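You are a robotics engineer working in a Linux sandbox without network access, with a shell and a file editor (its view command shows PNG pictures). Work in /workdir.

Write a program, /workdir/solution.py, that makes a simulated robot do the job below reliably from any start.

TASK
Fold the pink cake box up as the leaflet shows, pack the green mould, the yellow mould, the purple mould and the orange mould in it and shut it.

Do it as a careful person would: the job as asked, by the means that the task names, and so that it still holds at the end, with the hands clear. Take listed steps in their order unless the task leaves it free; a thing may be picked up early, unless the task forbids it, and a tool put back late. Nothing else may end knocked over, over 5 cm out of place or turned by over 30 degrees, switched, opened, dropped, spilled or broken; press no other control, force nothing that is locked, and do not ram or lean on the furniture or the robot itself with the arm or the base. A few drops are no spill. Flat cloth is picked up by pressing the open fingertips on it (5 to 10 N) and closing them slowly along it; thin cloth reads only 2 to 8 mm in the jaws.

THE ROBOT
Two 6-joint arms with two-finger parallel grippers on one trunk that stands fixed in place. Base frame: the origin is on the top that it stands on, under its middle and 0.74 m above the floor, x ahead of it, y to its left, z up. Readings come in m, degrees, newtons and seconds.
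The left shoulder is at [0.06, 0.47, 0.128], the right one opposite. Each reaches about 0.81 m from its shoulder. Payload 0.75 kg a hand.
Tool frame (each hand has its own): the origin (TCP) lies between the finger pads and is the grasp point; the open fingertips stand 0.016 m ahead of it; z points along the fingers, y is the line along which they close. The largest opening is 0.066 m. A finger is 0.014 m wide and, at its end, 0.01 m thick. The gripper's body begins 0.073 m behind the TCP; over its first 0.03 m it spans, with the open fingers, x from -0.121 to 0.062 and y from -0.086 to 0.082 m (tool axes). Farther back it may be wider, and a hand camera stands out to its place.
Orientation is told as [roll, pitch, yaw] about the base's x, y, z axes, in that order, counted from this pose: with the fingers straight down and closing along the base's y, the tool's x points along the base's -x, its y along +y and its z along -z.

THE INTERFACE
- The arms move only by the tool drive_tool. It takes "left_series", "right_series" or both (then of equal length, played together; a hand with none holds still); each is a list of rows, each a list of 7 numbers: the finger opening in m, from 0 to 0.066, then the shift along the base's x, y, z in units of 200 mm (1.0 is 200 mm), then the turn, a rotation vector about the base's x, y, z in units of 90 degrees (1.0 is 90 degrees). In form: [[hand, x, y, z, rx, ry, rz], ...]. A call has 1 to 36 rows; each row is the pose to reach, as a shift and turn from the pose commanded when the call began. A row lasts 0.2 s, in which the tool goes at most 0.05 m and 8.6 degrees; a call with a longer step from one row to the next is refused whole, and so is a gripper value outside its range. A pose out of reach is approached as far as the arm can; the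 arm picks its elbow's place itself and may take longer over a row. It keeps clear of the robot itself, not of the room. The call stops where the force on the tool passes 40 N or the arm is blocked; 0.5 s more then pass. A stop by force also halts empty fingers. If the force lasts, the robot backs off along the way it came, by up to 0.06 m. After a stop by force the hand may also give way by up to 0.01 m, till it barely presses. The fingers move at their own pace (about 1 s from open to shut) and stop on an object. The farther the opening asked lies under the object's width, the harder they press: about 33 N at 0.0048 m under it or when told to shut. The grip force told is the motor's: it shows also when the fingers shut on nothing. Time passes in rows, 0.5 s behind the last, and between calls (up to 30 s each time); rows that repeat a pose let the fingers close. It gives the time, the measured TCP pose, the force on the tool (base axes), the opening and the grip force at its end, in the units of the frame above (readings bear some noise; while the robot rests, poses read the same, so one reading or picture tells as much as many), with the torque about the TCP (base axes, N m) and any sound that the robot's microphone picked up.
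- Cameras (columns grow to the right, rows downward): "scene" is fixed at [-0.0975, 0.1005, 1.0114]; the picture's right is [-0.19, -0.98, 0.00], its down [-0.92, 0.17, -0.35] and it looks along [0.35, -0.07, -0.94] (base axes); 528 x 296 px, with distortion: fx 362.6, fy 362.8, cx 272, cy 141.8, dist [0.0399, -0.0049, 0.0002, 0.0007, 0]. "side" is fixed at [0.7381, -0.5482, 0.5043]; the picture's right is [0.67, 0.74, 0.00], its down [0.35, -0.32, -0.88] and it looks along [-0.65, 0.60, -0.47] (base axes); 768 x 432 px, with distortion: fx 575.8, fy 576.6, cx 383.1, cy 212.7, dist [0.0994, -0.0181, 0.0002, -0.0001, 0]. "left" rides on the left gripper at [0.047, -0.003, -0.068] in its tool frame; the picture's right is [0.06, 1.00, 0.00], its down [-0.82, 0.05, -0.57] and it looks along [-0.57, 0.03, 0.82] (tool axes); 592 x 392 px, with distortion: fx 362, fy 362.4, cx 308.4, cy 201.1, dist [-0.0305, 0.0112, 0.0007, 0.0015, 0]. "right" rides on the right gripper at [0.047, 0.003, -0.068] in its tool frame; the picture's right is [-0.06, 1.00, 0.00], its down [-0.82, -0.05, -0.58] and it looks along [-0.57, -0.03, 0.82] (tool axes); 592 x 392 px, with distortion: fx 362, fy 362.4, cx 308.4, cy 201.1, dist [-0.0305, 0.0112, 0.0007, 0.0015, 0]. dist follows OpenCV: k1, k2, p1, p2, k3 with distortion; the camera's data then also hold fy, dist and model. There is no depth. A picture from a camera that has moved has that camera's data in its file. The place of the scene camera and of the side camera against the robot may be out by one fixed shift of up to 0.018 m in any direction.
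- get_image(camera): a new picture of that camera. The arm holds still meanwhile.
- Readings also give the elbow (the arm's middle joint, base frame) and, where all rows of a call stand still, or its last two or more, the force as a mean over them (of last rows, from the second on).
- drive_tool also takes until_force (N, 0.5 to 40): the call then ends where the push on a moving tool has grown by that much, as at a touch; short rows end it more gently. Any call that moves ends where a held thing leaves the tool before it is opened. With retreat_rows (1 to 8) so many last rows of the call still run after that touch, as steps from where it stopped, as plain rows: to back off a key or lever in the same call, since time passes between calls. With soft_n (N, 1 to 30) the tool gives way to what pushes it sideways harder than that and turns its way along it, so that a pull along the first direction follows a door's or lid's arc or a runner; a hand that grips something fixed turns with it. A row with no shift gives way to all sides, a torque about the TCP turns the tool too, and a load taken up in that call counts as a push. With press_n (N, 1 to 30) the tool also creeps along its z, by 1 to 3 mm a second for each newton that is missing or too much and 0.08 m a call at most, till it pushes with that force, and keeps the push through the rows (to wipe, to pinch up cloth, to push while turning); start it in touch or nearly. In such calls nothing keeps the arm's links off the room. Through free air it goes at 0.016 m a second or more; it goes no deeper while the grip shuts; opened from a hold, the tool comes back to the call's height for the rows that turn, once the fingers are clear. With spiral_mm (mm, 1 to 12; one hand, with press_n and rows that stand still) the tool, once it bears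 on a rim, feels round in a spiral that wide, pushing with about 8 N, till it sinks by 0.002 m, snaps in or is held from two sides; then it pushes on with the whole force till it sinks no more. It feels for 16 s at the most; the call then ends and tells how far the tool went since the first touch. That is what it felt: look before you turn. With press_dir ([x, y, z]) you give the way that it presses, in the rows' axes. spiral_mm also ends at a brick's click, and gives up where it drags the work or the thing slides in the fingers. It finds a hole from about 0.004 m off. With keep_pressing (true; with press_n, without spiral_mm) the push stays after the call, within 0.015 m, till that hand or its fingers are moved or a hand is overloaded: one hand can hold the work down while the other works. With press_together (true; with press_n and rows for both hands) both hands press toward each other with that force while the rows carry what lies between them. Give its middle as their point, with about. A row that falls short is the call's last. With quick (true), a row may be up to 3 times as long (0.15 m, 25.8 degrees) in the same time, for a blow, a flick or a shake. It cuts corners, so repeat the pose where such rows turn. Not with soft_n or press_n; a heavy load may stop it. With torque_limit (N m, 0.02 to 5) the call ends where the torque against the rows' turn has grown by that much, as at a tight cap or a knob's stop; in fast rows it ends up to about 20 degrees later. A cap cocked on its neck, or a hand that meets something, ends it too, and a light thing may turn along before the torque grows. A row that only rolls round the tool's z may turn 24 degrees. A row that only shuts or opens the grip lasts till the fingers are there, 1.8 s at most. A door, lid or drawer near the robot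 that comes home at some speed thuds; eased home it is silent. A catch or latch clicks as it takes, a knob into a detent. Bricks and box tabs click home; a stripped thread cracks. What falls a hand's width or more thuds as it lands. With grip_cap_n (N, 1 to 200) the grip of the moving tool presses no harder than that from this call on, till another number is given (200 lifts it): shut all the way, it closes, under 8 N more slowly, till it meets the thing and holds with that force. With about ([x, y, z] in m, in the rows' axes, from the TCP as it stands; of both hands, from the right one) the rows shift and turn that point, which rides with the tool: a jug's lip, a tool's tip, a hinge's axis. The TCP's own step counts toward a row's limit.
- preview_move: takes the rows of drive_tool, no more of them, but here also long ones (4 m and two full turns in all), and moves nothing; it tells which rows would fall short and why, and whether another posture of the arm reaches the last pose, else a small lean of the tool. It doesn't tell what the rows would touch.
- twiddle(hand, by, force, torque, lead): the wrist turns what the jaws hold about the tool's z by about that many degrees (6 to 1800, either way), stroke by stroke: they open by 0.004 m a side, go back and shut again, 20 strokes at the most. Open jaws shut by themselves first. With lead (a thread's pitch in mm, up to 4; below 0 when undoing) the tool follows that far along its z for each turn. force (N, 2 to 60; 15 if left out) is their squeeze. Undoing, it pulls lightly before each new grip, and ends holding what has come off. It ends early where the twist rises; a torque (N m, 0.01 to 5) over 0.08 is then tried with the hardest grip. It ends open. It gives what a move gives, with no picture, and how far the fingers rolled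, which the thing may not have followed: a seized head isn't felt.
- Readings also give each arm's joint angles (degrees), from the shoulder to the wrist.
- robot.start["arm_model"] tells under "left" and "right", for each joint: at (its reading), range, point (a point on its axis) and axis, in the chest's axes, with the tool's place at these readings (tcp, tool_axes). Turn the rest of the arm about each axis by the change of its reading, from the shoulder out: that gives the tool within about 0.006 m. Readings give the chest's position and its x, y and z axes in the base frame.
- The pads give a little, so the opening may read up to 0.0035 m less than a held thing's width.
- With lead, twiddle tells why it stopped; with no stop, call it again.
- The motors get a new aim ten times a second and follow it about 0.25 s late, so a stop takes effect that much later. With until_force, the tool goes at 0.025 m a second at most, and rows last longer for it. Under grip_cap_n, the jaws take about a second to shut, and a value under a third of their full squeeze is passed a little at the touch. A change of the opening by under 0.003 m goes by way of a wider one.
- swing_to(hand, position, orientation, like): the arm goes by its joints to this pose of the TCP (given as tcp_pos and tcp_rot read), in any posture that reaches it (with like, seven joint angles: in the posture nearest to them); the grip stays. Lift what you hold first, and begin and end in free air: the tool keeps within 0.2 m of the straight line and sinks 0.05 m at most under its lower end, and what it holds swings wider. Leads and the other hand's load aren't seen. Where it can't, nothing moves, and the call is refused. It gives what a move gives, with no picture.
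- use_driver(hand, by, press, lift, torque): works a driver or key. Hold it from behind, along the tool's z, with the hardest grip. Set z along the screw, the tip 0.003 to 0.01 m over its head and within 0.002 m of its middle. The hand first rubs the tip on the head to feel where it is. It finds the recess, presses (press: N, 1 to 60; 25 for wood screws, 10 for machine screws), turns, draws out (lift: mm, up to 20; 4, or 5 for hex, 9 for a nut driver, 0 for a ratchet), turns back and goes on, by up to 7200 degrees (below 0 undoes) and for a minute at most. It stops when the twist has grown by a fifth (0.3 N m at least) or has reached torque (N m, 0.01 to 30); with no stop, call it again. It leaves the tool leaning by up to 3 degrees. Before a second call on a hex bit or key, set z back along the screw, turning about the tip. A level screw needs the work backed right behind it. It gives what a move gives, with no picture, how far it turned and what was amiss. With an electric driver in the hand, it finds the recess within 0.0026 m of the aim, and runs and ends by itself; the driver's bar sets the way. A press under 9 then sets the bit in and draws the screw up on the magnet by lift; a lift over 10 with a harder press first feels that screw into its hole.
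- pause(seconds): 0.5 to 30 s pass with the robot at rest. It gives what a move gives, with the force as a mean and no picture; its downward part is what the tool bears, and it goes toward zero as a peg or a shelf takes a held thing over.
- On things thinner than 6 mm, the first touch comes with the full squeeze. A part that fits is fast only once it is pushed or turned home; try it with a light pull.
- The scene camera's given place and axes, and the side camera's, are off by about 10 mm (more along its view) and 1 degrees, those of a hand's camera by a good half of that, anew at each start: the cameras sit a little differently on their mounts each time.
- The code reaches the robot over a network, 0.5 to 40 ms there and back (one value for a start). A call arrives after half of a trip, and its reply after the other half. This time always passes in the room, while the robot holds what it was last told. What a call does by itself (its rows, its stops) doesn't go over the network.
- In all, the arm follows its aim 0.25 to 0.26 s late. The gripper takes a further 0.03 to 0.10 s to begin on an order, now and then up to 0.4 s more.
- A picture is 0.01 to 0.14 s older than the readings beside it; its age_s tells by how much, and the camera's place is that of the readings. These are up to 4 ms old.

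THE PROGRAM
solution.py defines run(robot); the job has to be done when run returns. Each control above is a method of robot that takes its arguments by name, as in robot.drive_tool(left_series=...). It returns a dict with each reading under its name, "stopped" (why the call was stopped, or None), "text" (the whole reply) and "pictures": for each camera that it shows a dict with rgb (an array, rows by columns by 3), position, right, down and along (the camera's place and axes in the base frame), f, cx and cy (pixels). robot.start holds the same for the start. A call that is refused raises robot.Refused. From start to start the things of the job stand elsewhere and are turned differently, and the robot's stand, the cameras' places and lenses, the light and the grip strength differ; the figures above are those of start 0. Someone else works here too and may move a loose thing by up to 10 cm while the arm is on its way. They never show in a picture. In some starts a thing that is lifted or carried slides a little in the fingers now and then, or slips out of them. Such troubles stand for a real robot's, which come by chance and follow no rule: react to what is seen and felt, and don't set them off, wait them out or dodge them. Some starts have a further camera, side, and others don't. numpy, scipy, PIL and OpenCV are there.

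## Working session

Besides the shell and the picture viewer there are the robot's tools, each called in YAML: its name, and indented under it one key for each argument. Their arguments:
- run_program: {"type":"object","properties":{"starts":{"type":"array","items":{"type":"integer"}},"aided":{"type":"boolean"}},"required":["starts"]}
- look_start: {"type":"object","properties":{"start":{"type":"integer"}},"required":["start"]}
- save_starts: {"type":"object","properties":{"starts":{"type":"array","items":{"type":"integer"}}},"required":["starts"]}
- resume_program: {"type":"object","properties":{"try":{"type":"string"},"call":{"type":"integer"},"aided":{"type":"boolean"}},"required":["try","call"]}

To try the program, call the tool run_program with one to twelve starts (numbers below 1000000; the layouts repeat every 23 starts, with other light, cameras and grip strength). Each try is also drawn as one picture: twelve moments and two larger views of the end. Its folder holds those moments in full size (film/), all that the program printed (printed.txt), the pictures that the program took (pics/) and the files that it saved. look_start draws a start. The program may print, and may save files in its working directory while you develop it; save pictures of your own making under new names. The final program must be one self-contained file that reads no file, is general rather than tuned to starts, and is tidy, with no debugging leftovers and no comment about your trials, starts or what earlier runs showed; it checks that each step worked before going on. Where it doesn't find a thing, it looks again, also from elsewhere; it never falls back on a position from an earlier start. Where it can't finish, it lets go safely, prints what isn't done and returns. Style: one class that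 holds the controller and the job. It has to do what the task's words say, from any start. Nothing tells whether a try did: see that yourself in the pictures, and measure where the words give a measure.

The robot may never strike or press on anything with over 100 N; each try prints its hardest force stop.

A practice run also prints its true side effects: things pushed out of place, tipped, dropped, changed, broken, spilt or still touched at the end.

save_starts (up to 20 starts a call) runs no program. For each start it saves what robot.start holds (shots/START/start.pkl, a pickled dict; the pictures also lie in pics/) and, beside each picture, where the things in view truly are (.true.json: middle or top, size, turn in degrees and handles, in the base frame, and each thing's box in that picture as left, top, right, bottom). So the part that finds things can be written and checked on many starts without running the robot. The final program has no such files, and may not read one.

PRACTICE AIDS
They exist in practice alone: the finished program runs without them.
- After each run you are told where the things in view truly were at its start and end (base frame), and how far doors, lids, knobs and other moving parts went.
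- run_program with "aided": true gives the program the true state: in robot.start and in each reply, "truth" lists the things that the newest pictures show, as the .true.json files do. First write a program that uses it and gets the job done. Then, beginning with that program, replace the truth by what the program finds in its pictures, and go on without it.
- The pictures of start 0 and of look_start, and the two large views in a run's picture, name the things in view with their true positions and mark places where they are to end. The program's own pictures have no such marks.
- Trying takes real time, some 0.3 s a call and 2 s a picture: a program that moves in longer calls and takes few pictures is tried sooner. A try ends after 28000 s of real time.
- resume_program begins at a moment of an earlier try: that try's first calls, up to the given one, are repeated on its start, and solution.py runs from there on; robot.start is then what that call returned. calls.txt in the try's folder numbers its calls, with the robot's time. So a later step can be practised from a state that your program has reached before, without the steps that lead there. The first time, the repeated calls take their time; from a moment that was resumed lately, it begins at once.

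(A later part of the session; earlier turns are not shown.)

```bash
cd /workdir; ls dev tmp runs; cat dev/geo.py
```

```text
dev:
al.pkl
core.py
ctl.py
dry.py
edge.py
exp1.py
exp2.py
exp3.py
exp4.py
exp5.py
exp6.py
exp7.py
exp8.py
exp9.py
fitk.py
geo.py
kin.py
lib.py
mk.sh
mos.npy
mosaic.py
poses.pkl
showmos.py
vis.py

runs:
003_start0
004_start0
005_start9
006_start11
006_start9
007_start11
008_start11
009_start11
010_start11
011_start11
012_start11
013_start11
014_start11
015_start11
016_start11
017_start11
018_start11
019_start11
020_start0
020_start1
020_start11
020_start2
020_start3
020_start9
021_start11
022_start11

tmp:
m0.png
m1.png
mm.py
mont.py
mont2.py
parts.py
v.png
import numpy as np, cv2, time, pickle
from itertools import product
from scipy.spatial.transform import Rotation
UP=np.array([0,0,1.]); SIDE={'left':1,'right':-1}; TIP=.016; DOWN=np.diag([-1.,1.,-1.])
def sind(a): return np.sin(np.radians(a))
def cosd(a): return np.cos(np.radians(a))
def unit(v): return np.asarray(v,float)/np.linalg.norm(v)
def rv(v): return cv2.Rodrigues(np.asarray(v,float))[0]
def turn(ax,deg): return rv(np.asarray(ax,float)*np.radians(deg))
def logR(R): return Rotation.from_matrix(R).as_rotvec()
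def Rz(d): return turn(UP,d)
def rpy2R(o): return Rotation.from_euler('xyz',o,degrees=True).as_matrix()@DOWN
def R2rpy(R): return Rotation.from_matrix(R@DOWN).as_euler('xyz',degrees=True)
def frame(z,y):
    z=unit(z); y=unit(y-z*(np.asarray(y)@z)); return np.c_[np.cross(y,z),y,z]
def tilt(az,deg,roll=0):
    """the hand's body leans by deg toward azimuth az; roll 0: rail level, mount on top"""
    return Rz(az+180)@turn([0,1,0],-deg)@DOWN@Rz(roll)
J6=[0,1,3,4,5,6]
class Arm:
    def __init__(s,start,hand):
        m=start['arm_model'][hand]; P=np.array(m['point'])+start['chest position']; s.sg=SIDE[hand]
        s.sh=P[1]; s.l1=np.linalg.norm(P[3]-P[1]); s.l2=np.linalg.norm(P[5]-P[3]); s.l3=np.linalg.norm(np.array(m['tcp'])-m['point'][5])
        s.l1,s.l2,s.l3=np.hypot(.3,.06),round(s.l2,3),round(s.l3,3)
        s.lim=np.radians(np.array(m['range'])[J6]); s.b=np.arctan2(.06,.3)
    def fk(s,q,full=False):
        R1=rv([0,0,-s.sg*q[0]]); y=R1[:,1]; el=s.sh+s.l1*(R1@[np.sin(q[1]+s.b),0,np.cos(q[1]+s.b)])
        R3=R1@rv([0,q[1]+q[2],0]); wr=el+s.l2*R3[:,2]; R4=R3@rv([0,0,-s.sg*q[3]]); R=R4@rv([0,q[4],0])@rv([0,0,-s.sg*q[5]]); p=wr+s.l3*R[:,2]
        if full: return p,R,np.array([s.sh,s.sh,el,wr,wr,wr]),np.array([-s.sg*UP,y,y,-s.sg*R3[:,2],R4[:,1],-s.sg*R[:,2]])
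        return p,R
    def jac(s,q):
        p,R,P,A=s.fk(q,True); return np.r_[np.cross(A,p-P).T,A.T]
    def ik(s,p,R,near=None,flip=False):
        w=p-s.l3*R[:,2]-s.sh; az=np.arctan2(w[1],w[0]); d=min(np.linalg.norm(w),s.l1+s.l2-1e-6)
        up=np.arctan2(np.hypot(w[0],w[1]),w[2])-np.arccos(np.clip((s.l1**2+d*d-s.l2**2)/(2*s.l1*d),-1,1))
        fo=up+np.arccos((d*d-s.l1**2-s.l2**2)/(2*s.l1*s.l2)); M=(rv([0,0,az])@rv([0,fo,0])).T@R
        a,b,c=np.arctan2(M[1,2],M[0,2]),np.arccos(np.clip(M[2,2],-1,1)),np.arctan2(M[2,1],-M[2,0])
        Q=np.array([[-s.sg*az,up-s.b,fo-up+s.b,-s.sg*(a+k*np.pi),b*(1-2*k),-s.sg*(c+k*np.pi)] for k in(0,1)])
        if near is None: return (Q[int(flip)]+np.pi)%(2*np.pi)-np.pi
        Q=near+(Q-near+np.pi)%(2*np.pi)-np.pi; return Q[np.abs(Q-near).sum(1).argmin()]
    def margin(s,q):
        return np.degrees(min((q-s.lim[:,0]).min(),(s.lim[:,1]-q).min(),abs(q[4])-.1,(q[2]-s.b-.2)*.7))
# ---- shapes (mm)
def hand_boxes(g):
    B=[(-36,36,-45,45,-122,-89),(-22,22,-86,86,-122,-89),(36,62,-13,13,-102,-74),(-121,-70,-23,23,-150,-92),(-70,-20,-15,15,-160,-135),(-30,30,-33,33,-245,-122)]
    for a,b,x,y in((0,14,8,10),(14,28,13,10.5),(28,44,19,15),(44,62,26,21),(62,89,30,25)):
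        B+=[(-x,x,g/2,g/2+y,-b,-a),(-x,x,-g/2-y,-g/2,-b,-a)]
    return np.array(B,float).reshape(-1,3,2)/1e3
def box_points(B,step=.018):
    out=[];idx=[]
    for i,b in enumerate(B):
        G=np.stack(np.meshgrid(*[np.linspace(l,h,2+int((h-l)/step)) for l,h in b]),-1).reshape(-1,3)
        G=G[((G==b[:,0])|(G==b[:,1])).any(1)]; out.append(G); idx+=[i]*len(G)
    return np.vstack(out),np.array(idx)
HP,HI=box_points(hand_boxes(0))
def hand_points(p,R,g,skip=0):
    P=HP.copy(); f=HI>=6; P[f,1]+=np.where(HI[f]%2,-1,1)*g/2
    return p+P[(HI<6)|(HI>=6+2*skip)]@R.T
def to_boxes(P,p,R,B):
    X=((P-p)@R)[:,None]; d=np.maximum(B[None,:,:,0]-X,X-B[None,:,:,1]); return np.where(d.max(2)<0,d.max(2),np.linalg.norm(np.maximum(d,0),axis=2)).min()
def to_segment(P,a,b):
    t=np.clip((P-a)@(b-a)/((b-a)@(b-a)),0,1); return np.linalg.norm(P-a-t[:,None]*(b-a),axis=1).min()
def rect(x0,x1,y0,y1): return [(x0,y0),(x1,y0),(x1,y1),(x0,y1)]
PANELS={'base':(None,(0,0),(1,0),rect(-54,54,-108,108)),'front':('base',(54.1,0),(1,0),rect(54,110.5,-105,105)),'back':('base',(-54.1,0),(-1,0),rect(-110.5,-54,-105,105)),
 'lid':('back',(-110.5,0),(-1,0),rect(-215,-110.5,-97,97)),'tuck':('lid',(-215,0),(-1,0),[(-215,93),(-247,93),(-260,88),(-265,75),(-265,-75),(-260,-88),(-247,-93),(-215,-93)])}
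for k,n in((1,'+'),(-1,'-')):
    f=lambda P,j=1:[(j*x,k*y) for x,y in P]
    ear=[(57.7,105),(108.3,105),(107,130),(93,154),(61.5,154),(57.7,150.5)]
    PANELS.update({'fear'+n:('front',(0,105*k),(0,k),f(ear)),'bear'+n:('back',(0,105*k),(0,k),f(ear,-1)),'outer'+n:('base',(0,108.2*k),(0,k),f(rect(-55.6,55.6,108.2,164.3))),
     'top'+n:('outer'+n,(0,164.3*k),(0,k),f(rect(-51.5,51.5,164.3,171.1))),'inner'+n:('top'+n,(0,171.1*k),(0,k),f([(-51.5,171.1),(51.5,171.1),(49,226.5),(-49,226.5)])),
     'wing'+n:('lid',(0,97*k),(0,k),f([(-113,97),(-113.7,104),(-117,112),(-123,119.5),(-136,130),(-157,143),(-191,143),(-209,97)]))})
def placed(c,B,ang):
    """for each panel (R,t): flat box-frame point (m) -> world"""
    T={}
    for n,(par,H,u,_) in PANELS.items():
        if par is None: T[n]=(B,c); continue
        H=np.array([*H,1.5])/1e3; Q=turn(np.cross([*u,0],UP),ang.get(n,0)); R,t=T[par]; T[n]=(R@Q,t+R@(H-Q@H))
    return T
EDGES={}
for n,v in PANELS.items():
    V=np.array(v[3])/1e3; E=np.roll(V,-1,0)-V; N=np.c_[E[:,1],-E[:,0]]/np.linalg.norm(E,axis=1)[:,None]; N*=np.sign(((V-V.mean(0))*N).sum(1))[:,None]; EDGES[n]=(N,(V*N).sum(1))
def to_panels(P,T,skip=()):
    best=(9,'')
    for n,(R,t) in T.items():
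        if n in skip: continue
        X=(P-t)@R; d=np.hypot(np.maximum((X[:,:2]@EDGES[n][0].T-EDGES[n][1]).max(1),0),np.maximum(np.abs(X[:,2]-.0015)-.0015,0)).min()
        best=min(best,(d,n))
    return best
if __name__=='__main__':
    import kin
    for n in(0,5,11):
        st=pickle.load(open(f'/workdir/shots/{n}/start.pkl','rb'))
        for h in SIDE:
            A=Arm(st,h); K=kin.Kin(st,h); q=K.q0+np.random.randn(6)*.3
            p,R=A.fk(q); p2,R2=K.fk(q); q2=A.ik(np.array(st[h+'_tcp_pos']),rpy2R(st[h+'_tcp_rot']))
            print(h,A.sh,A.l2,A.l3,((p-p2)*1e3).round(1),np.degrees(logR(R@R2.T)).round(2),np.abs(A.ik(p,R)-q).max().round(5),np.degrees(q2-K.q0).round(2))
    print(tilt(90,30).round(2),len(HP))
```

```bash
cd /workdir; cat dev/core.py; cat dev/mk.sh; cat dev/dry.py
```

```text
OTHER={'left':'right','right':'left'}
NAMES={'front':'front wall','back':'back wall','lid':'lid','tuck':'tuck flap'}
for k,n in(('+','right '),('-','left ')): NAMES.update({'fear'+k:n+'front ear','bear'+k:n+'back ear','outer'+k:n+'outer wall','top'+k:n+'wall top','inner'+k:n+'inner wall','wing'+k:n+'lid wing'})
class Hinge:
    """point H, flap direction u at 0 deg, n the way it folds; lengths in mm"""
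    def __init__(s,H,u,n,side=1,lean=0):
        s.H=np.array(H,float); s.u=np.array(u,float); s.n=np.array(n,float); s.ax=np.cross(s.u,s.n); s.side=side; s.lean=lean
    def pt(s,r,z,w=0): return s.H+(s.u*r+s.n*z+s.ax*w)/1e3
    def d(s,t): return s.u*cosd(t)+s.n*sind(t)
    def R(s,t,lean=None): return turn(s.ax,t)@turn(s.u,s.lean if lean is None else lean)@frame(-s.n,s.u*s.side)
    def wp(s,r,z,t,g,at=0,f=0,shut=False,w=0,lean=None):
        """at: -1 inner finger's face, +1 outer finger's face at (r,z)"""
        return (s.pt(r,z,w)-s.d(t)*at*g/2e3,s.R(t,lean),0 if shut else g/1e3,np.array([0,0,-f]) if np.isscalar(f) else f)
    def on(s,r,a,g,**k): return s.wp(r*cosd(a),1.5+r*sind(a),a-90,g,**k)
def arc(p,R,H,ax,a,g=0,step=10):
    return [(H+turn(ax,b)@(p-H),turn(ax,b)@R,g) for b in np.linspace(0,a,2+int(abs(a)/step))[1:]]
class Ctl:
    KP=np.array([110,265,227,40,40,15.])
    def __init__(s,robot,start=None):
        s.rb=robot; s.r=robot.start; s.A={h:Arm(start or s.r,h) for h in SIDE}
        s.off={h:np.zeros(6) for h in SIDE}; s.gap={h:s.r[h+'_finger_gap'] for h in SIDE}; s.dirn={h:np.zeros(6) for h in SIDE}; s.F={h:np.zeros(3) for h in SIDE}
        s.cmd={h:None for h in SIDE}; s.q={}; s.ang={}; s.take(s.r)
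    def init(s):
        for h in SIDE: s.q[h]=s.qnow(h)
    def qnow(s,h): return s.A[h].ik(np.array(s.r[h+'_tcp_pos']),rpy2R(s.r[h+'_tcp_rot']),np.radians(np.array(s.r[h+'_joint angles'])[J6]))+s.off[h]
    def tip(s,h,q): p,R=s.A[h].fk(q); return p+TIP*R[:,2],R
    def pose(s,h): return s.tip(h,s.qnow(h))
    def aim(s,h): return s.tip(h,s.q[h])
    def ik(s,h,p,R,near=None): return s.A[h].ik(p-TIP*R[:,2],R,near)
    def motor(s,h,q,d,f):
        p,R,P,A=s.A[h].fk(q,True)
        ms=[(1,.79,P[1]+.74*(P[2]-P[1])),(2,.32,P[2]+.53*(P[3]-P[2])),(3,.41,P[3]-.05*unit(P[3]-P[2])),(4,.115,P[4]+.047*R[:,2]),(5,.6,p+R@[-.028,0,-.095])]
        t=np.array([sum(A[j]@np.cross(c-P[j],[0,0,-9.81*m]) for k,m,c in ms if k>=j) if j in(1,2) else 0 for j in range(6)])
        band=np.array([.28,.35,.35,.2,.22,.3])+.052*np.abs(t)
        return s.A[h].fk(q-s.off[h]+np.radians(band*d-.16*t)+np.cross(A,p+TIP*R[:,2]-P)@f/s.KP)
    def take(s,r):
        if 'time' in r: s.r=r
        for t in r.get('truth') or []:
            if t['name']=='pink cake box': s.c=np.array([*t['centre'][:2],0]); s.B=Rz(t['yaw']-90); s.bt=t
            for k,n in NAMES.items():
                if t['name']=='pink cake box '+n: s.ang[k]=t['now']
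        s.seen=[k for k,n in NAMES.items() if any(t['name']=='pink cake box '+n for t in r.get('truth') or [])]
        if r.get('stopped'): print('  STOP',r['stopped'][:85])
        for k in r:
            if 'sound' in k or 'heard' in k or 'micro' in k: print('  SOUND',k,r[k])
        return r
    def sync(s,h):
        p,R=s.motor(h,s.q[h],s.dirn[h],s.F[h])
        s.take(s.rb.swing_to(hand=h,position=p.tolist(),orientation=R2rpy(R).tolist(),like=np.insert(np.degrees(s.q[h]-s.off[h]),2,0).tolist())); s.cmd[h]=(p,R)
    def track(s,h,way,v,w):
        p0,R0=s.aim(h); g0=s.gap[h]; f0=s.F[h]; q=s.q[h]; out=[]
        for wp in way:
            p,R,g=wp[:3]; f=np.asarray(wp[3],float) if len(wp)>3 else np.zeros(3)
            p=p0 if p is None else np.asarray(p,float); R=R0 if R is None else R; g=g0 if g is None else g
            a=logR(R@R0.T); n=max(1,int(np.ceil(max(np.linalg.norm(p-p0)/(v*.2),np.degrees(np.linalg.norm(a))/(w*.2),abs(g-g0)/.012,np.linalg.norm(f-f0)/5)-1e-6)))
            for t in np.arange(1,n+1)/n:
                q=s.ik(h,p0+t*(p-p0),rv(a*t)@R0,q); out.append((q,g0+t*(g-g0),f0+t*(f-f0)))
            p0,R0,g0,f0=p,R,g,f
        m=min(s.A[h].margin(o[0]-s.off[h]) for o in out)
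        if m<2: print('  !! joint margin',h,round(m,1))
        return out
    def go(s,left=None,right=None,v=.08,w=35,hold=0,**kw):
        return s.play({h:s.track(h,way,v,w) for h,way in(('left',left),('right',right)) if way},hold,**kw)
    def play(s,T,hold=0,**kw):
        n=max(len(t) for t in T.values())+hold; C={}
        for h,t in T.items():
            if s.cmd[h] is None: s.sync(h)
            q=s.q[h]; d=s.dirn[h]; C[h]=[]
            for q1,g,f in t+[t[-1]]*(n-len(t)):
                d=np.clip(d+(q1-q)/np.radians(.1),-1,1); q=q1; C[h].append((*s.motor(h,q,d,f),g,q,d,f))
        i=0
        while i<n:
            r=s.take(s.rb.drive_tool(**{h+'_series':[[float(np.clip(g,0,.066)),*((p-s.cmd[h][0])/.2).tolist(),*(logR(R@s.cmd[h][1].T)/(np.pi/2)).tolist()] for p,R,g,*_ in C[h][i:i+36]] for h in C},**kw))
            why=r['stopped']; i=min(n,i+(int(why.split('row')[1].split()[0]) if why else 36))
            for h in C: p,R,s.gap[h],s.q[h],s.dirn[h],s.F[h]=C[h][i-1]; s.cmd[h]=(p,R)
            if why:
                for h in C:
                    if 'left the tool' not in why: s.q[h]=s.qnow(h); s.dirn[h]=np.zeros(6); s.F[h]=np.zeros(3)
                    s.sync(h)
                if 'left the tool' not in why: return False
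        return True
    def clear(s,h,q,g,ang=None,skip=0,but=(),other=True):
        p,R=s.tip(h,q); P=hand_points(p,R,g,skip); J=s.A[h].fk(q,True)[2]
        out=[(P[:,2].min(),'table'),to_panels(P,placed(s.c,s.B,s.ang if ang is None else ang),but),(to_segment(P,np.zeros(3),np.array([-.03,0,.4]))-.04,'pole'),(to_segment(P,s.A[h].sh-[0,0,.12],s.A[h].sh)-.085,'foot')]
        if other:
            o=OTHER[h]; Jo=s.A[o].fk(s.q[o],True)[2]; arm=J[2]+np.linspace(0,1,12)[:,None]*(J[3]-J[2])
            out+=[(to_boxes(P,*s.aim(o),hand_boxes(s.gap[o])),'hand'),(to_segment(P,Jo[2],Jo[3])-.035,'arm'),(to_boxes(arm,*s.aim(o),hand_boxes(s.gap[o]))-.035,'forearm')]
        return min(out)
    def rate(s,h,way,angs=None,skip=2,but=(),other=True):
        q=None; m=99; c=(9,'')
        for i,wp in enumerate(way):
            q=s.ik(h,wp[0],wp[1],q); m=min(m,s.A[h].margin(q-s.off[h])); c=min(c,s.clear(h,q,wp[2],angs and {**s.ang,**angs[i]},skip,but,other))
        return round(m),round(c[0]*1e3),c[1]
    def travel(s,h,wp):
        a=s.q[h]; b=s.ik(h,*wp[:2]); g=wp[2]; lim=s.A[h].lim+s.off[h][:,None]; best=None
        def up(q,z):
            p,R=s.tip(h,q); r=s.ik(h,np.r_[p[:2],max(z,p[2])],R,q); r[2]=max(r[2],.5); return np.clip(r,lim[:,0]+.05,lim[:,1]-.05)
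        need=min(.02,s.clear(h,a,s.gap[h])[0]-.002,s.clear(h,b,g)[0]-.002)
        for z in(0,.06,.1,.15,.2,.26,.32):
            V=[a,up(a,z),up(b,z),b]; Q=[];G=[]
            for k,(u,v) in enumerate(zip(V,V[1:])):
                (p0,R0),(p1,R1)=s.tip(h,u),s.tip(h,v); n=int(np.ceil(max(np.linalg.norm(p1-p0)/.045,np.abs(v-u).max()/.26,np.linalg.norm(logR(R1@R0.T))/.26)-1e-6))
                if n: T=np.arange(1,n+2)/(n+1); Q+=list(u+(v-u)*((T+(1-np.cos(np.pi*T))/2)/2)[:,None]); G+=list(s.gap[h]+(g-s.gap[h])*(T if k==1 else 0*T+k/2))
            if not Q: return
            c=min(s.clear(h,q,x) for q,x in zip(Q,G))
            if best is None or c[0]>best[0][0]: best=(c,Q,G)
            if c[0]>=need: break
        c,Q,G=best
        if c[0]<need: print('  !! travel clearance',h,c)
        G[-1]=g; s.play({h:[(q,x,np.zeros(3)) for q,x in zip(Q,G)]},quick=True)
    def pic(s,c): return s.take(s.rb.get_image(camera=c))['pictures'][c]
    def say(s,tag,*hs):
        o=f'{tag} t={s.r["time"]:.0f}'
        for h in hs: o+=f' {h[0].upper()}e{np.round((s.pose(h)[0]-s.aim(h)[0])*1e3,1)} F{np.round(s.r[h+"_wrist_force"])} g{s.r[h+"_finger_gap"]*1e3:.1f}'
        print(o,'| box %.0f %.0f y%.0f t%.0f'%(*s.c[:2]*1e3,s.bt['yaw'],s.bt['tilt']),' '.join(f'{k}={s.ang[k]:.0f}' for k in s.seen if abs(s.ang[k])>1))
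    def W(s,x,y,z): return s.c+s.B@np.array([x,y,z])/1e3
    def HG(s,x,y,u,**k): return Hinge(s.W(x,y,0),s.B@[*u,0],UP,**k)
    def back(s,h,d,g):
        s.go(**{h:[(None,None,g)]}); p,R=s.aim(h); s.go(**{h:[(p-R[:,2]*d,R,g)]},v=.15)
    def park(s,h): s.travel(h,(np.array([.3,SIDE[h]*.32,.22]),tilt(90*SIDE[h],0),.066))
    def holdway(s,x,y,az,t,roll,P=14,z=3):
        R=s.B@tilt(az,t,roll); p=s.W(x,y,z+(7*abs(cosd(roll))+10*abs(sind(roll)))*sind(t))
        return [(p+[0,0,.012],R,0),(p,R,0),(p,R,0,[0,0,-P])]
    def hold(s,h,*a,**k):
        way=s.holdway(*a,**k); print('   hold',s.rate(h,way)); s.travel(h,way[0]); s.go(**{h:way[1:]},v=.04)
    def unhold(s,h):
        p,R=s.aim(h); s.go(**{h:[(p,R,0),(p+[0,0,.015],R,0)]},v=.06)
def cal11(s):
    s.off={'right':np.radians([2.2,.25,.03,-3.5,-1.21,-.52]),'left':np.radians([1.85,-.84,-.29,-1.8,-2.37,.17])}
    s.off['right'][1:3]+=np.radians([-.04*4.8+.1,-.12*3.3-.1]); s.off['left'][1:3]+=np.radians([.09*7+.1,.06*3.4-.1]); s.init()
cat geo.py core.py "$@" | sed '/^if __name__/,/^    print(tilt/d' > ../solution.py
"""kinematic dry run of solution.py: perfect robot, constant truth"""
import sys,pickle,json,runpy,numpy as np
from kin import Kin,R2rpy,rpy2R,rv,logR,J6
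class Robot:
    class Refused(Exception): pass
    def __init__(s,n=11,angles={}):
        d=pickle.load(open(f'/workdir/shots/{n}/start.pkl','rb')); s.start=d; s.t=0; s.n=0
        tr=json.load(open(f'/workdir/shots/{n}/pics/000_scene.true.json')); tr=tr if isinstance(tr,list) else tr['things']
        b=[t for t in tr if t['name']=='pink cake box']
        d['truth']=b+[dict(name='pink cake box '+k,now=v) for k,v in angles.items()]+[t for t in tr if t['name']=='mould']
        s.K={h:Kin(d,h) for h in('left','right')}; s.q={h:s.K[h].q0.copy() for h in s.K}; s.g={h:.066 for h in s.K}; s.c={h:s.K[h].fk(s.q[h]) for h in s.K}
    def reply(s):
        r=dict(s.start); r['time']=round(s.t,1); r['stopped']=None; s.n+=1
        for h in s.K:
            p,R=s.K[h].fk(s.q[h]); r[h+'_tcp_pos']=p; r[h+'_tcp_rot']=R2rpy(R); r[h+'_joint angles']=np.insert(np.degrees(s.q[h]),2,0).tolist(); r[h+'_finger_gap']=s.g[h]
        return r
    def swing_to(s,hand,position,orientation,like):
        s.q[hand],e=s.K[hand].ik(np.array(position),rpy2R(orientation),np.radians(np.array(like)[J6])); s.c[hand]=(np.array(position),rpy2R(orientation)); s.t+=2.5; return s.reply()
    def drive_tool(s,**k):
        for h in s.K:
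            p0,R0_=s.c[h]; a=np.zeros(7)
            for row in k.get(h+'_series',[]):
                row=np.array(row); p=p0+row[1:4]*.2; R=rv(row[4:]*np.pi/2)@R0_
                if np.linalg.norm(p-s.c[h][0])>.05*(3 if k.get("quick") else 1) or np.degrees(np.linalg.norm(logR(R@s.c[h][1].T)))>8.6*(3 if k.get("quick") else 1): print('!! REFUSED step',h,s.t)
                s.q[h],e=s.K[h].ik(p,R,s.q[h]); s.c[h]=(p,R); s.g[h]=row[0]
        s.t+=.5+.2*len(k.get('left_series') or k['right_series']); return s.reply()
    def get_image(s,camera): return {'pictures':{camera:s.start['pictures'][camera]}}
    def pause(s,seconds): s.t+=seconds; return s.reply()
if __name__=='__main__':
    A={'right front ear':20,'right back ear':20,'front wall':48,'back wall':26,'left front ear':0,'left back ear':0}
    A.update(eval(sys.argv[1]) if len(sys.argv)>1 else {})
    rb=Robot(11,A); runpy.run_path('/workdir/solution.py')['run'](rb); print(rb.t,rb.n)
```

```bash
cd /workdir; cat dev/exp9.py; cat dev/lib.py
```

```text
def heave(s,h,F,L,N,top,tag,dz=0,mid=()):
    """friction lift at a free edge L from the hinge"""
    def wp(a,n,out=0,z=0): return F.wp(L*cosd(a)+10+1.5*sind(a)+out,L*sind(a)+z,0,0,f=-n*F.d(a))
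    way=[wp(0,0,3,12),wp(0,0,3,dz),wp(0,0,0,dz),wp(0,N,0,dz)]
    print('   heave',s.rate(h,way+[wp(top,0)],but=list(PANELS)))
    s.travel(h,way[0]); s.go(**{h:way[1:]},v=.03); s.say(tag+' in',h); a0=0
    for a1 in(*mid,top):
        s.go(**{h:[wp(a,N) for a in np.linspace(a0,a1,5)[1:]]},v=.08); s.say(f'{tag} {a1}',h); a0=a1
    s.go(**{h:[wp(top,0),wp(top,0,20,-3),wp(top*.6,0,25,0)]}); s.say(tag+' off',h)
def run(robot):
    s=Ctl(robot); cal11(s); L,R='left','right'
    s.park(R); s.pic('scene')
    s.hold(L,0,-40,90,35,0)
    heave(s,R,s.HG(0,-108.2,(0,-1),side=-1),118.3,4,10,'flap',dz=.3,mid=(4,))
    s.unhold(L); s.hold(L,80,20,90,35,0)
    heave(s,R,s.HG(77,-105,(0,-1),side=-1),49,4,35,'ear',dz=.3,mid=(15,))
    s.unhold(L); s.park(R); s.hold(L,5,30,140,48,0,P=18)
    for N in(7,10):
        heave(s,R,s.HG(54,30,(1,0),side=-1,lean=-15),56.5,N,30,'front',dz=2,mid=(6,14))
    s.unhold(L); s.park(R); s.hold(L,-10,-60,60,40,0); s.pic('scene')
    heave(s,R,s.HG(-54,-60,(-1,0),side=1),211,4,15,'tuck',dz=.3,mid=(4,))
    s.pic('side')
from numpy import radians as rad, degrees as deg
def sind(a): return np.sin(np.radians(a))
def cosd(a): return np.cos(np.radians(a))
UP=np.array([0,0,1.])
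class Hinge:
    """point H, flap direction u at 0 deg, n the way it folds; lengths in mm"""
    def __init__(s,H,u,n,side=1,lean=0):
        s.H=np.array(H,float); s.u=np.array(u,float); s.n=np.array(n,float); s.ax=np.cross(s.u,s.n); s.side=side; s.lean=lean
    def pt(s,r,z,w=0): return s.H+(s.u*r+s.n*z+s.ax*w)/1e3
    def R(s,t,lean=None):
        lean=s.lean if lean is None else lean
        return rv(s.ax*rad(t))@rv(s.u*rad(lean))@frame(-s.n,y=s.u*s.side)
    def wp(s,r,z,t,g,at=0,f=0,shut=False,w=0,lean=None):
        """at: -1 inner finger's face, +1 outer finger's face at (r,z)"""
        d=s.u*cosd(t)+s.n*sind(t)
        return (s.pt(r,z,w)-d*at*g/2e3,s.R(t,lean),0 if shut else g/1e3,np.array([0,0,-f]) if np.isscalar(f) else f)
def survey(s,h,way):
    K=s.K[h]; best=None; p,R=way[0][:2]; p=p-TIP*R[:,2]
    w=p-0.2*R[:,2]-K.pt[1]; q1=np.arctan2(w[1],w[0])*K.ax[0][2]
    for q6 in(-2,0,2):
        q,e=K.ik(p,R,[q1,.3,1.2,0,1.3,q6]); q0=q; m=9; pa,Ra=way[0][:2]
        for wp in way:
            pb,Rb=wp[:2]; a=logR(Rb@Ra.T); n=1+int(max(np.linalg.norm(a)/.25,np.linalg.norm(pb-pa)/.05))
            for i in range(1,n+1):
                Ri=rv(a*i/n)@Ra; q,e1=K.ik(pa+(pb-pa)*i/n-TIP*Ri[:,2],Ri,q,25); e=max(e,e1)
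                m=min(m,(q-K.lim[:,0]).min(),(K.lim[:,1]-q).min(),abs(q[4]))
            pa,Ra=pb,Rb
        sc=min(m,.5)-100*e-.02*abs(q0[3])
        if best is None or sc>best[0]: best=(sc,q0-s.off[h])
    return best
def low(way):
    P=np.array([[-121,22,-89],[-121,-22,-89],[-121,22,-125],[-121,-22,-125],[62,15,-89],[62,-15,-89],[20,86,-89],[20,-86,-89],[-20,86,-89],[-20,-86,-89]])/1e3
    return min((w[0]+P@w[1].T)[:,2].min() for w in way)
def goto(s,h,way,z=.13):
    sc,q=survey(s,h,way); print('   survey %.2f low %.0f'%(sc,low(way)*1e3),deg(q).round())
    p,R=s.aim(h); pt,Rt,g=way[0][:3]
    if np.abs(q-s.qd[h]).max()<1.2 and np.linalg.norm(logR(Rt@R.T))<1.2:
        return s.go(**{h:[(np.r_[p[:2],max(p[2],z)],R,None),(np.r_[pt[:2],max(pt[2],z)],Rt,g),way[0]]},v=.2,w=40,hold=0)
    if p[2]<z: s.go(**{h:[(np.r_[p[:2],z],R,None)]},v=.2,hold=0)
    s.swing(h,np.r_[pt[:2],max(pt[2],z)],Rt,q)
    s.go(**{h:[(pt,Rt,g)]},v=.2,hold=0)
def arc(p,R,H,ax,a0,a1,g=0,step=10):
    out=[]
    for a in np.linspace(a0,a1,1+max(1,int(abs(a1-a0)/step)))[1:]:
        Q=rv(ax*rad(a-a0)); out.append((H+Q@(p-H),Q@R,g))
    return out
def pry(s,h,F,L,cap,P,top,t0=1.8,m=3,z=.06):
    g=min(66,L+m+4); r=L+m-g
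    up=[F.wp(r,3+10*sind(t),t,g-m-t*.13,-1,P,True) for t in np.linspace(0,top,2+int(top/10))[1:]]
    a=F.wp(r,10,-t0,g,-1)
    goto(s,h,[a]+up,z)
    s.go(**{h:[F.wp(r,3,-t0,g,-1),F.wp(r,3,-t0,g,-1,P)]},v=.03,grip_cap_n=cap); s.gap[h]=0
    s.go(**{h:[F.wp(r,3,-t0,g-m,-1,P,True)]},hold=3); s.say(' sq',[h]); f=s.r[h+'_finger_force']
    s.go(**{h:up},w=40,hold=0); s.say(f' up ff {f} {s.r[h+"_finger_force"]}',[h],'')
    s.gap[h]=.066
    s.go(**{h:[F.wp(r,3+10*sind(top),top,g,-1),F.wp(r,25,top,66,-1),F.wp(r,50,0,66,-1)]},w=40,v=.1,hold=0,grip_cap_n=200); s.angles()
def scoop(s,h,F,L,a0,t=-45,z=.07,then=[]):
    A=90+t; z0=10*sind(-t)+1.5; cz=L*sind(a0); cr=L*cosd(a0); dep=min((cz-z0)/sind(A),25); r=L-dep
    pinch=F.wp(r*cosd(A),1.5+r*sind(A),t,3,0,shut=True)
    way=[F.wp(cr+12,z0+15,t,36,1),F.wp(cr+10,z0,t,36,1),F.wp(cr-dep*cosd(A),z0,t,36,1)]
    goto(s,h,way+[pinch]+then,z)
    s.go(**{h:way[1:]},v=.05); s.say(' under',[h],'')
    s.go(**{h:[F.wp(r*cosd(A),1.5+r*sind(A),t,3,0)]},v=.03,hold=0); s.go(**{h:[pinch]},hold=2); s.say(' pinch',[h],'')
    return r
def HG(s,x,y,u,**k):
    c,B=s.box(); return Hinge(c+B@[x/1e3,y/1e3,0],B@[*u,0],UP,**k)
def back(s,h,d,g):
    s.go(**{h:[(None,None,g)]},hold=0); p,R=s.aim(h); s.go(**{h:[(p-R[:,2]*d,R,g)]},v=.15,hold=0)
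def park(s,h):
    goto(s,h,[(np.array([.3,SIDE[h]*.3,.25]),tilt(-90*SIDE[h],0),.066)],.2)
def hold(s,h,x,y,az,t,roll,P=14,z=.13):
    c,B=s.box(); R=B@tilt(az,t,roll); p=c+B@[x/1e3,y/1e3,.003+(.007 if roll%180==0 else .01)*sind(t)]
    goto(s,h,[(p+[0,0,.012],R,0)],z); s.go(**{h:[(p,R,0),(p,R,0,[0,0,-P])]},v=.04,hold=0)
```

View /workdir/start0/pics/000_side.png

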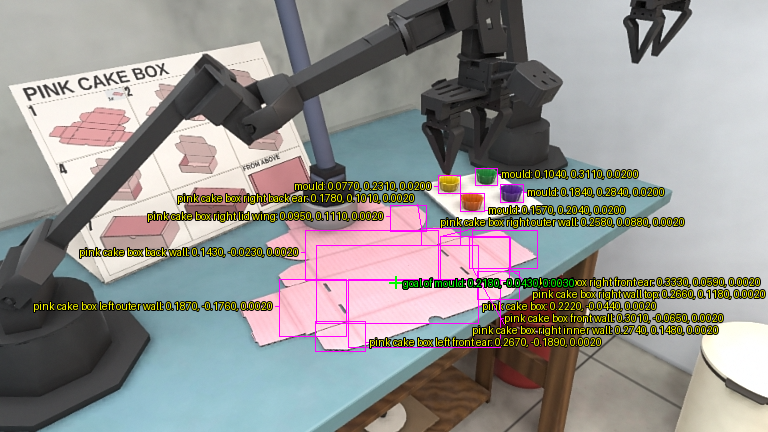

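```bash
cd /workdir; ls runs/022_start11 runs/022_start11/pics runs/022_start11/film; cat runs/022_start11/printed.txt; cat shots/11/pics/000_scene.true.json | head -c 5000
```

```text
runs/022_start11:
calls.txt
film
film.png
pics
printed.txt
solution.py

runs/022_start11/film:
00_0s.png
01_3s.png
02_15s.png
03_21s.png
04_26s.png
05_36s.png
06_41s.png
07_52s.png
08_57s.png
09_63s.png
10_69s.png
11_73s.png

runs/022_start11/pics:
000_left.json
000_left.png
000_right.json
000_right.png
000_scene.json
000_scene.png
000_side.json
000_side.png
003_scene.json
003_scene.png
051_scene.json
051_scene.png
058_side.json
058_side.png
   hold (25, 16, 'base')
   heave (27, 28, 'table')
flap in t=12 Re[ 0.1 -1.1  0.8] F[ -4. -12.  11.] g0.0 | box 222 -117 y89 t0 
flap 4 t=13 Re[1.6 4.7 1.2] F[ 0. -2. -6.] g0.0 | box 222 -117 y89 t0 outer-=3 top-=1
flap 10 t=15 Re[2.4 5.7 1.4] F[ 0. -2. -5.] g0.0 | box 222 -117 y89 t0 top-=1 inner-=1
flap off t=16 Re[-1.5 -0.3 -0.5] F[0. 2. 4.] g0.0 | box 222 -117 y89 t0 top-=1 inner-=1
   hold (30, 16, 'front')
   heave (42, 28, 'table')
ear in t=23 Re[0.3 3.1 1. ] F[-6. -9.  4.] g0.0 | box 222 -118 y89 t0 top-=1 inner-=1
ear 15 t=24 Re[0.2 2.8 0.2] F[ 0. -3. -7.] g0.0 | box 222 -118 y89 t0 fear-=13 top-=1 inner-=1
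ear 35 t=26 Re[-0.   2.  -0.2] F[ 0. -3. -4.] g0.0 | box 222 -118 y89 t0 fear-=32 top-=1 inner-=1
ear off t=27 Re[-0.8  0.8  0.2] F[ 5.  5. -2.] g0.0 | box 222 -118 y89 t0 fear-=10 top-=1 inner-=1
   hold (29, 9, 'back')
   heave (30, 4, 'hand')
front in t=40 Re[-3.2  0.6  0.1] F[12.  8. -5.] g0.2 | box 222 -119 y89 t0 fear-=10
front 6 t=41 Re[-3.6  0.5  0.1] F[ 7.  1. -5.] g0.2 | box 222 -119 y89 t0 front=4 fear-=10
front 14 t=43 Re[-3.2  0.4 -3.4] F[11.  8. -7.] g0.2 | box 222 -119 y89 t0 front=9 fear-=10
front 30 t=44 Re[-18.3   6.6  -3.6] F[ 7. 11. -2.] g0.2 | box 222 -119 y89 t0 fear-=10
front off t=46 Re[0.6 0.3 0.1] F[-10. -10.   1.] g0.2 | box 222 -119 y89 t0 fear-=10
   heave (30, 4, 'hand')
front in t=48 Re[-6.2  0.4  1.3] F[15. 11. -3.] g0.2 | box 219 -119 y89 t0 front=1 fear-=10
front 6 t=49 Re[-8.1  0.1  2.6] F[ 6. -4. -3.] g0.2 | box 218 -119 y89 t0 front=6 fear-=10
front 14 t=51 Re[-7.1  0.1 -3.9] F[ 9.  0. -8.] g0.2 | box 218 -119 y89 t0 front=8 fear-=10
front 30 t=52 Re[-25.1   8.6  -6.1] F[ 5.  8. -4.] g0.2 | box 217 -119 y89 t0 fear-=10
front off t=54 Re[ 1.7  0.1 -0. ] F[ -9. -11.   0.] g0.2 | box 217 -119 y89 t0 fear-=10
   hold (14, 14, 'base')
   heave (43, 15, 'pole')
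  !! travel clearance right (np.float64(-0.0005176767851740385), 'pole')
tuck in t=69 Re[1.2 0.3 0.4] F[-7.  9. -2.] g0.2 | box 217 -119 y89 t0 fear-=10
tuck 4 t=70 Re[ 1.1 -0.   0.2] F[-3.  0. -7.] g0.2 | box 217 -119 y89 t0 back=2 lid=2 fear-=10
tuck 15 t=72 Re[ 5.5 -0.3 -0.7] F[-1. -0. -6.] g0.2 | box 217 -119 y89 t0 fear-=10
tuck off t=73 Re[-0.3 -1.3 -0.6] F[-0.  2.  4.] g0.2 | box 217 -119 y89 t0 fear-=10
{"time_s": 0.0, "things": [{"name": "pink cake box", "centre": [0.222, -0.118, 0.002], "size": [0.216, 0.108, 0.003], "yaw": 89.0, "tilt": 0, "foot_top_z": [0.0, 0.003], "box": [184, 159, 264, 202]}, {"name": "mould", "centre": [0.07, 0.339, 0.02], "size": [0.043, 0.043, 0.021], "yaw": -129.0, "tilt": 0, "foot_top_z": [0.01, 0.031], "box": [374, 108, 389, 122]}, {"name": "pink cake box inside", "top": [0.218, -0.118, 0.003], "size": [0.172, 0.081], "yaw": 89.0}, {"name": "mould", "centre": [0.017, 0.274, 0.02], "size": [0.043, 0.043, 0.021], "yaw": -122.0, "tilt": 0, "foot_top_z": [0.01, 0.031], "box": [349, 93, 364, 107]}, {"name": "mould", "centre": [0.135, 0.286, 0.02], "size": [0.043, 0.043, 0.021], "yaw": -115.0, "tilt": 0, "foot_top_z": [0.01, 0.031], "box": [359, 130, 374, 145]}, {"name": "mould", "centre": [0.083, 0.221, 0.02], "size": [0.043, 0.043, 0.021], "yaw": -108.0, "tilt": 0, "foot_top_z": [0.01, 0.031], "box": [332, 114, 349, 129]}, {"name": "pink cake box left inner wall", "centre": [0.218, -0.317, 0.002], "handles": [[0.217, -0.337, 0.002]], "moves": "turns", "axis": [-1.0, 0.02, 0.0], "pivot": [0.218, -0.289, 0.002], "now": 0.0, "shut_open": [90.0, 0.0], "box": [139, 165, 162, 202]}, {"name": "pink cake box left front ear", "centre": [0.3, -0.248, 0.002], "handles": [[0.296, -0.267, 0.002]], "moves": "turns", "axis": [-1.0, 0.02, 0.0], "pivot":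 [0.302, -0.225, 0.002], "now": -0.0, "shut_open": [90.0, 0.0], "box": [165, 202, 185, 222]}, {"name": "pink cake box left wall top", "centre": [0.218, -0.286, 0.002], "moves": "turns", "axis": [-1.0, 0.02, 0.0], "pivot": [0.219, -0.283, 0.002], "now": 0.0, "shut_open": [90.0, 0.0], "box": [160, 165, 164, 202]}, {"name": "pink cake box left outer wall", "centre": [0.219, -0.255, 0.002], "moves": "turns", "axis": [-1.0, 0.02, 0.0], "pivot": [0.22, -0.227, 0.002], "now": -0.0, "shut_open": [90.0, 0.0], "box": [162, 163, 185, 203]}, {"name": "small white board", "centre": [0.076, 0.28, 0.005], "size": [0.17, 0.17, 0.01], "yaw": -129.0, "tilt": 0, "foot_top_z": [0.0, 0.01], "box": [319, 85, 399, 160]}, {"name": "pink cake box right inner wall", "centre": [0.226, 0.08, 0.002], "handles": [[0.226, 0.1, 0.002]], "moves": "turns", "axis": [1.0, -0.02, 0.0], "pivot": [0.225, 0.053, 0.002], "now": 0.0, "shut_open": [90.0, 0.0], "box": [284, 159, 306, 196]}, {"name": "pink cake box left back ear", "centre": [0.139, -0.245, 0.002], "handles": [[0.142, -0.264, 0.002]], "moves": "turns", "axis": [-1.0, 0.02, 0.0], "pivot": [0.137, -0.222, 0.002], "now": 0.0, "shut_open": [90.0, 0.0], "box": [168, 144, 186, 163]}, {"name": "pink cake box right wall top", "centre": [0.225, 0.05, 0.002], "moves": "turns", "axis": [1.0, -0.02, 0.0], "pivot": [0.225, 0.046, 0.002], "now": 0.0, "shut_open": [90.0, 0.0], "box": [282, 159, 286, 196]}, {"name": "pink cake box front wall", "centre": [0.304, -0.12, 0.002], "moves": "turns", "axis": [-0.02, -1.0, 0.0], "pivot": [0.276, -0.119, 0.002], "now": -0.0, "shut_open": [90.0, 0.0], "box": [184, 197, 264, 223]}, {"name": "pink cake box right front ear", "centre": [0.305, 0.009, 0.002], "handles": [[0.302, 0.027, 0.002]], "moves": "turns", "axis": [1.0, -0.02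, 0.0], "pivot": [0.307, -0.015, 0.002], "now": -0.0, "shut_open": [90.0, 0.0], "box": [262, 198, 281, 217]}]}
```

```bash
cd /workdir; sed -n 1,30p runs/022_start11/calls.txt | cut -c1-110; cat dev/exp8.py | head -40; ls runs/00[3-5]*/pics | head -40
```

```text
1 0.9 s swing_to
2 2.8 s drive_tool
3 2.8 s get_image
4 3.7 s swing_to
5 7.0 s drive_tool
6 8.5 s drive_tool
7 10.7 s drive_tool
8 12.0 s drive_tool
9 13.4 s drive_tool
10 14.7 s drive_tool
11 16.0 s drive_tool
12 17.6 s drive_tool
13 19.0 s drive_tool
14 20.5 s drive_tool
15 21.9 s drive_tool
16 23.2 s drive_tool
17 24.5 s drive_tool
18 25.9 s drive_tool
19 27.2 s drive_tool
20 28.7 s drive_tool
21 30.9 s drive_tool
22 34.4 s drive_tool
23 36.4 s drive_tool
24 38.6 s drive_tool
25 40.1 s drive_tool
26 41.4 s drive_tool
27 42.8 s drive_tool
28 44.1 s drive_tool
29 45.6 s drive_tool
30 46.6 s drive_tool
def run(robot):
    s=Ctl(robot); cal11(s); L,Rr='left','right'
    park(s,Rr); s.pic('scene')
    pry(s,L,HG(s,78,105,(0,1),side=1),49,6,12,45)
    F=HG(s,82,105,(0,1),side=1); scoop(s,L,F,49,ang(s,'right front ear'),t=-42)
    F=HG(s,54,-50,(1,0),side=-1,lean=-25)
    s.go(left=arc(*s.aim(L),F.pt(0,1.5),F.ax,0,50)); s.say('wall',[L],'')
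    F=HG(s,54,-50,(1,0),side=-1,lean=-25); a=ang(s,'front wall'); r=40
    on=lambda r,a,g,**k:F.wp(r*cosd(a),1.5+r*sind(a),a-90,g,**k)
    way=[on(80,a,36),on(r,a,36)]+[on(r,b,3,shut=True) for b in range(50,136,12)]
    goto(s,Rr,way); s.go(right=way[1:2]); s.go(right=[on(r,a,3,shut=True)]); s.say('handover',parts=''); s.pic('side')
    back(s,L,.06,.025); s.say('let',[L],''); goto(s,L,[(np.array([.2,.15,.15]),tilt(-90,0),.066)],.15)
    s.go(right=[on(r,b,3,shut=True) for b in range(50,91,10)]); s.say('90',[Rr],'')
    s.go(right=[on(r,b,3,shut=True) for b in range(95,136,10)]); s.say('135',[Rr],''); s.pic('side')
    def top(a,t,g): return F.wp(r*cosd(a)+1.5*sind(a),1.5+r*sind(a)-1.5*cosd(a),t,g,1)
    s.gap[Rr]=.003
    s.go(right=[top(135,45,6),top(140,25,18),top(145,5,28)]); s.say('open',[Rr],'')
    s.go(right=[top(160,5,28)]); s.say('160',[Rr],''); s.pic('side')
    s.go(right=[top(140,5,40),top(120,5,50),top(100,0,50),F.wp(12,50,0,50,1),F.wp(12,80,0,50,1)]); s.say('free',[Rr],'')
    park(s,Rr)
    pry(s,L,HG(s,-78,105,(0,1),side=-1),49,6,12,45)
    F=HG(s,-82,105,(0,1),side=-1); scoop(s,L,F,49,ang(s,'right back ear'),t=-42)
    F=HG(s,-54,0,(-1,0))
    s.go(left=arc(*s.aim(L),F.pt(0,1.5),F.ax,0,55)); s.say('wall',[L],''); s.pic('side')
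    s.go(left=arc(*s.aim(L),F.pt(0,1.5),F.ax,55,25)); back(s,L,.06,.025); s.say('let',[L],'')
runs/003_start0/pics:
000_left.json
000_left.png
000_right.json
000_right.png
000_scene.json
000_scene.png
000_side.json
000_side.png
002_right.json
002_right.png
004_right.json
004_right.png
007_right.json
007_right.png
008_side.json
008_side.png

runs/004_start0/pics:
000_left.json
000_left.png
000_right.json
000_right.png
000_scene.json
000_scene.png
000_side.json
000_side.png
002_right.json
002_right.png
004_right.json
004_right.png
007_right.json
007_right.png
009_right.json
009_right.png
011_right.json
011_right.png
013_right.json
013_right.png
015_right.json
```

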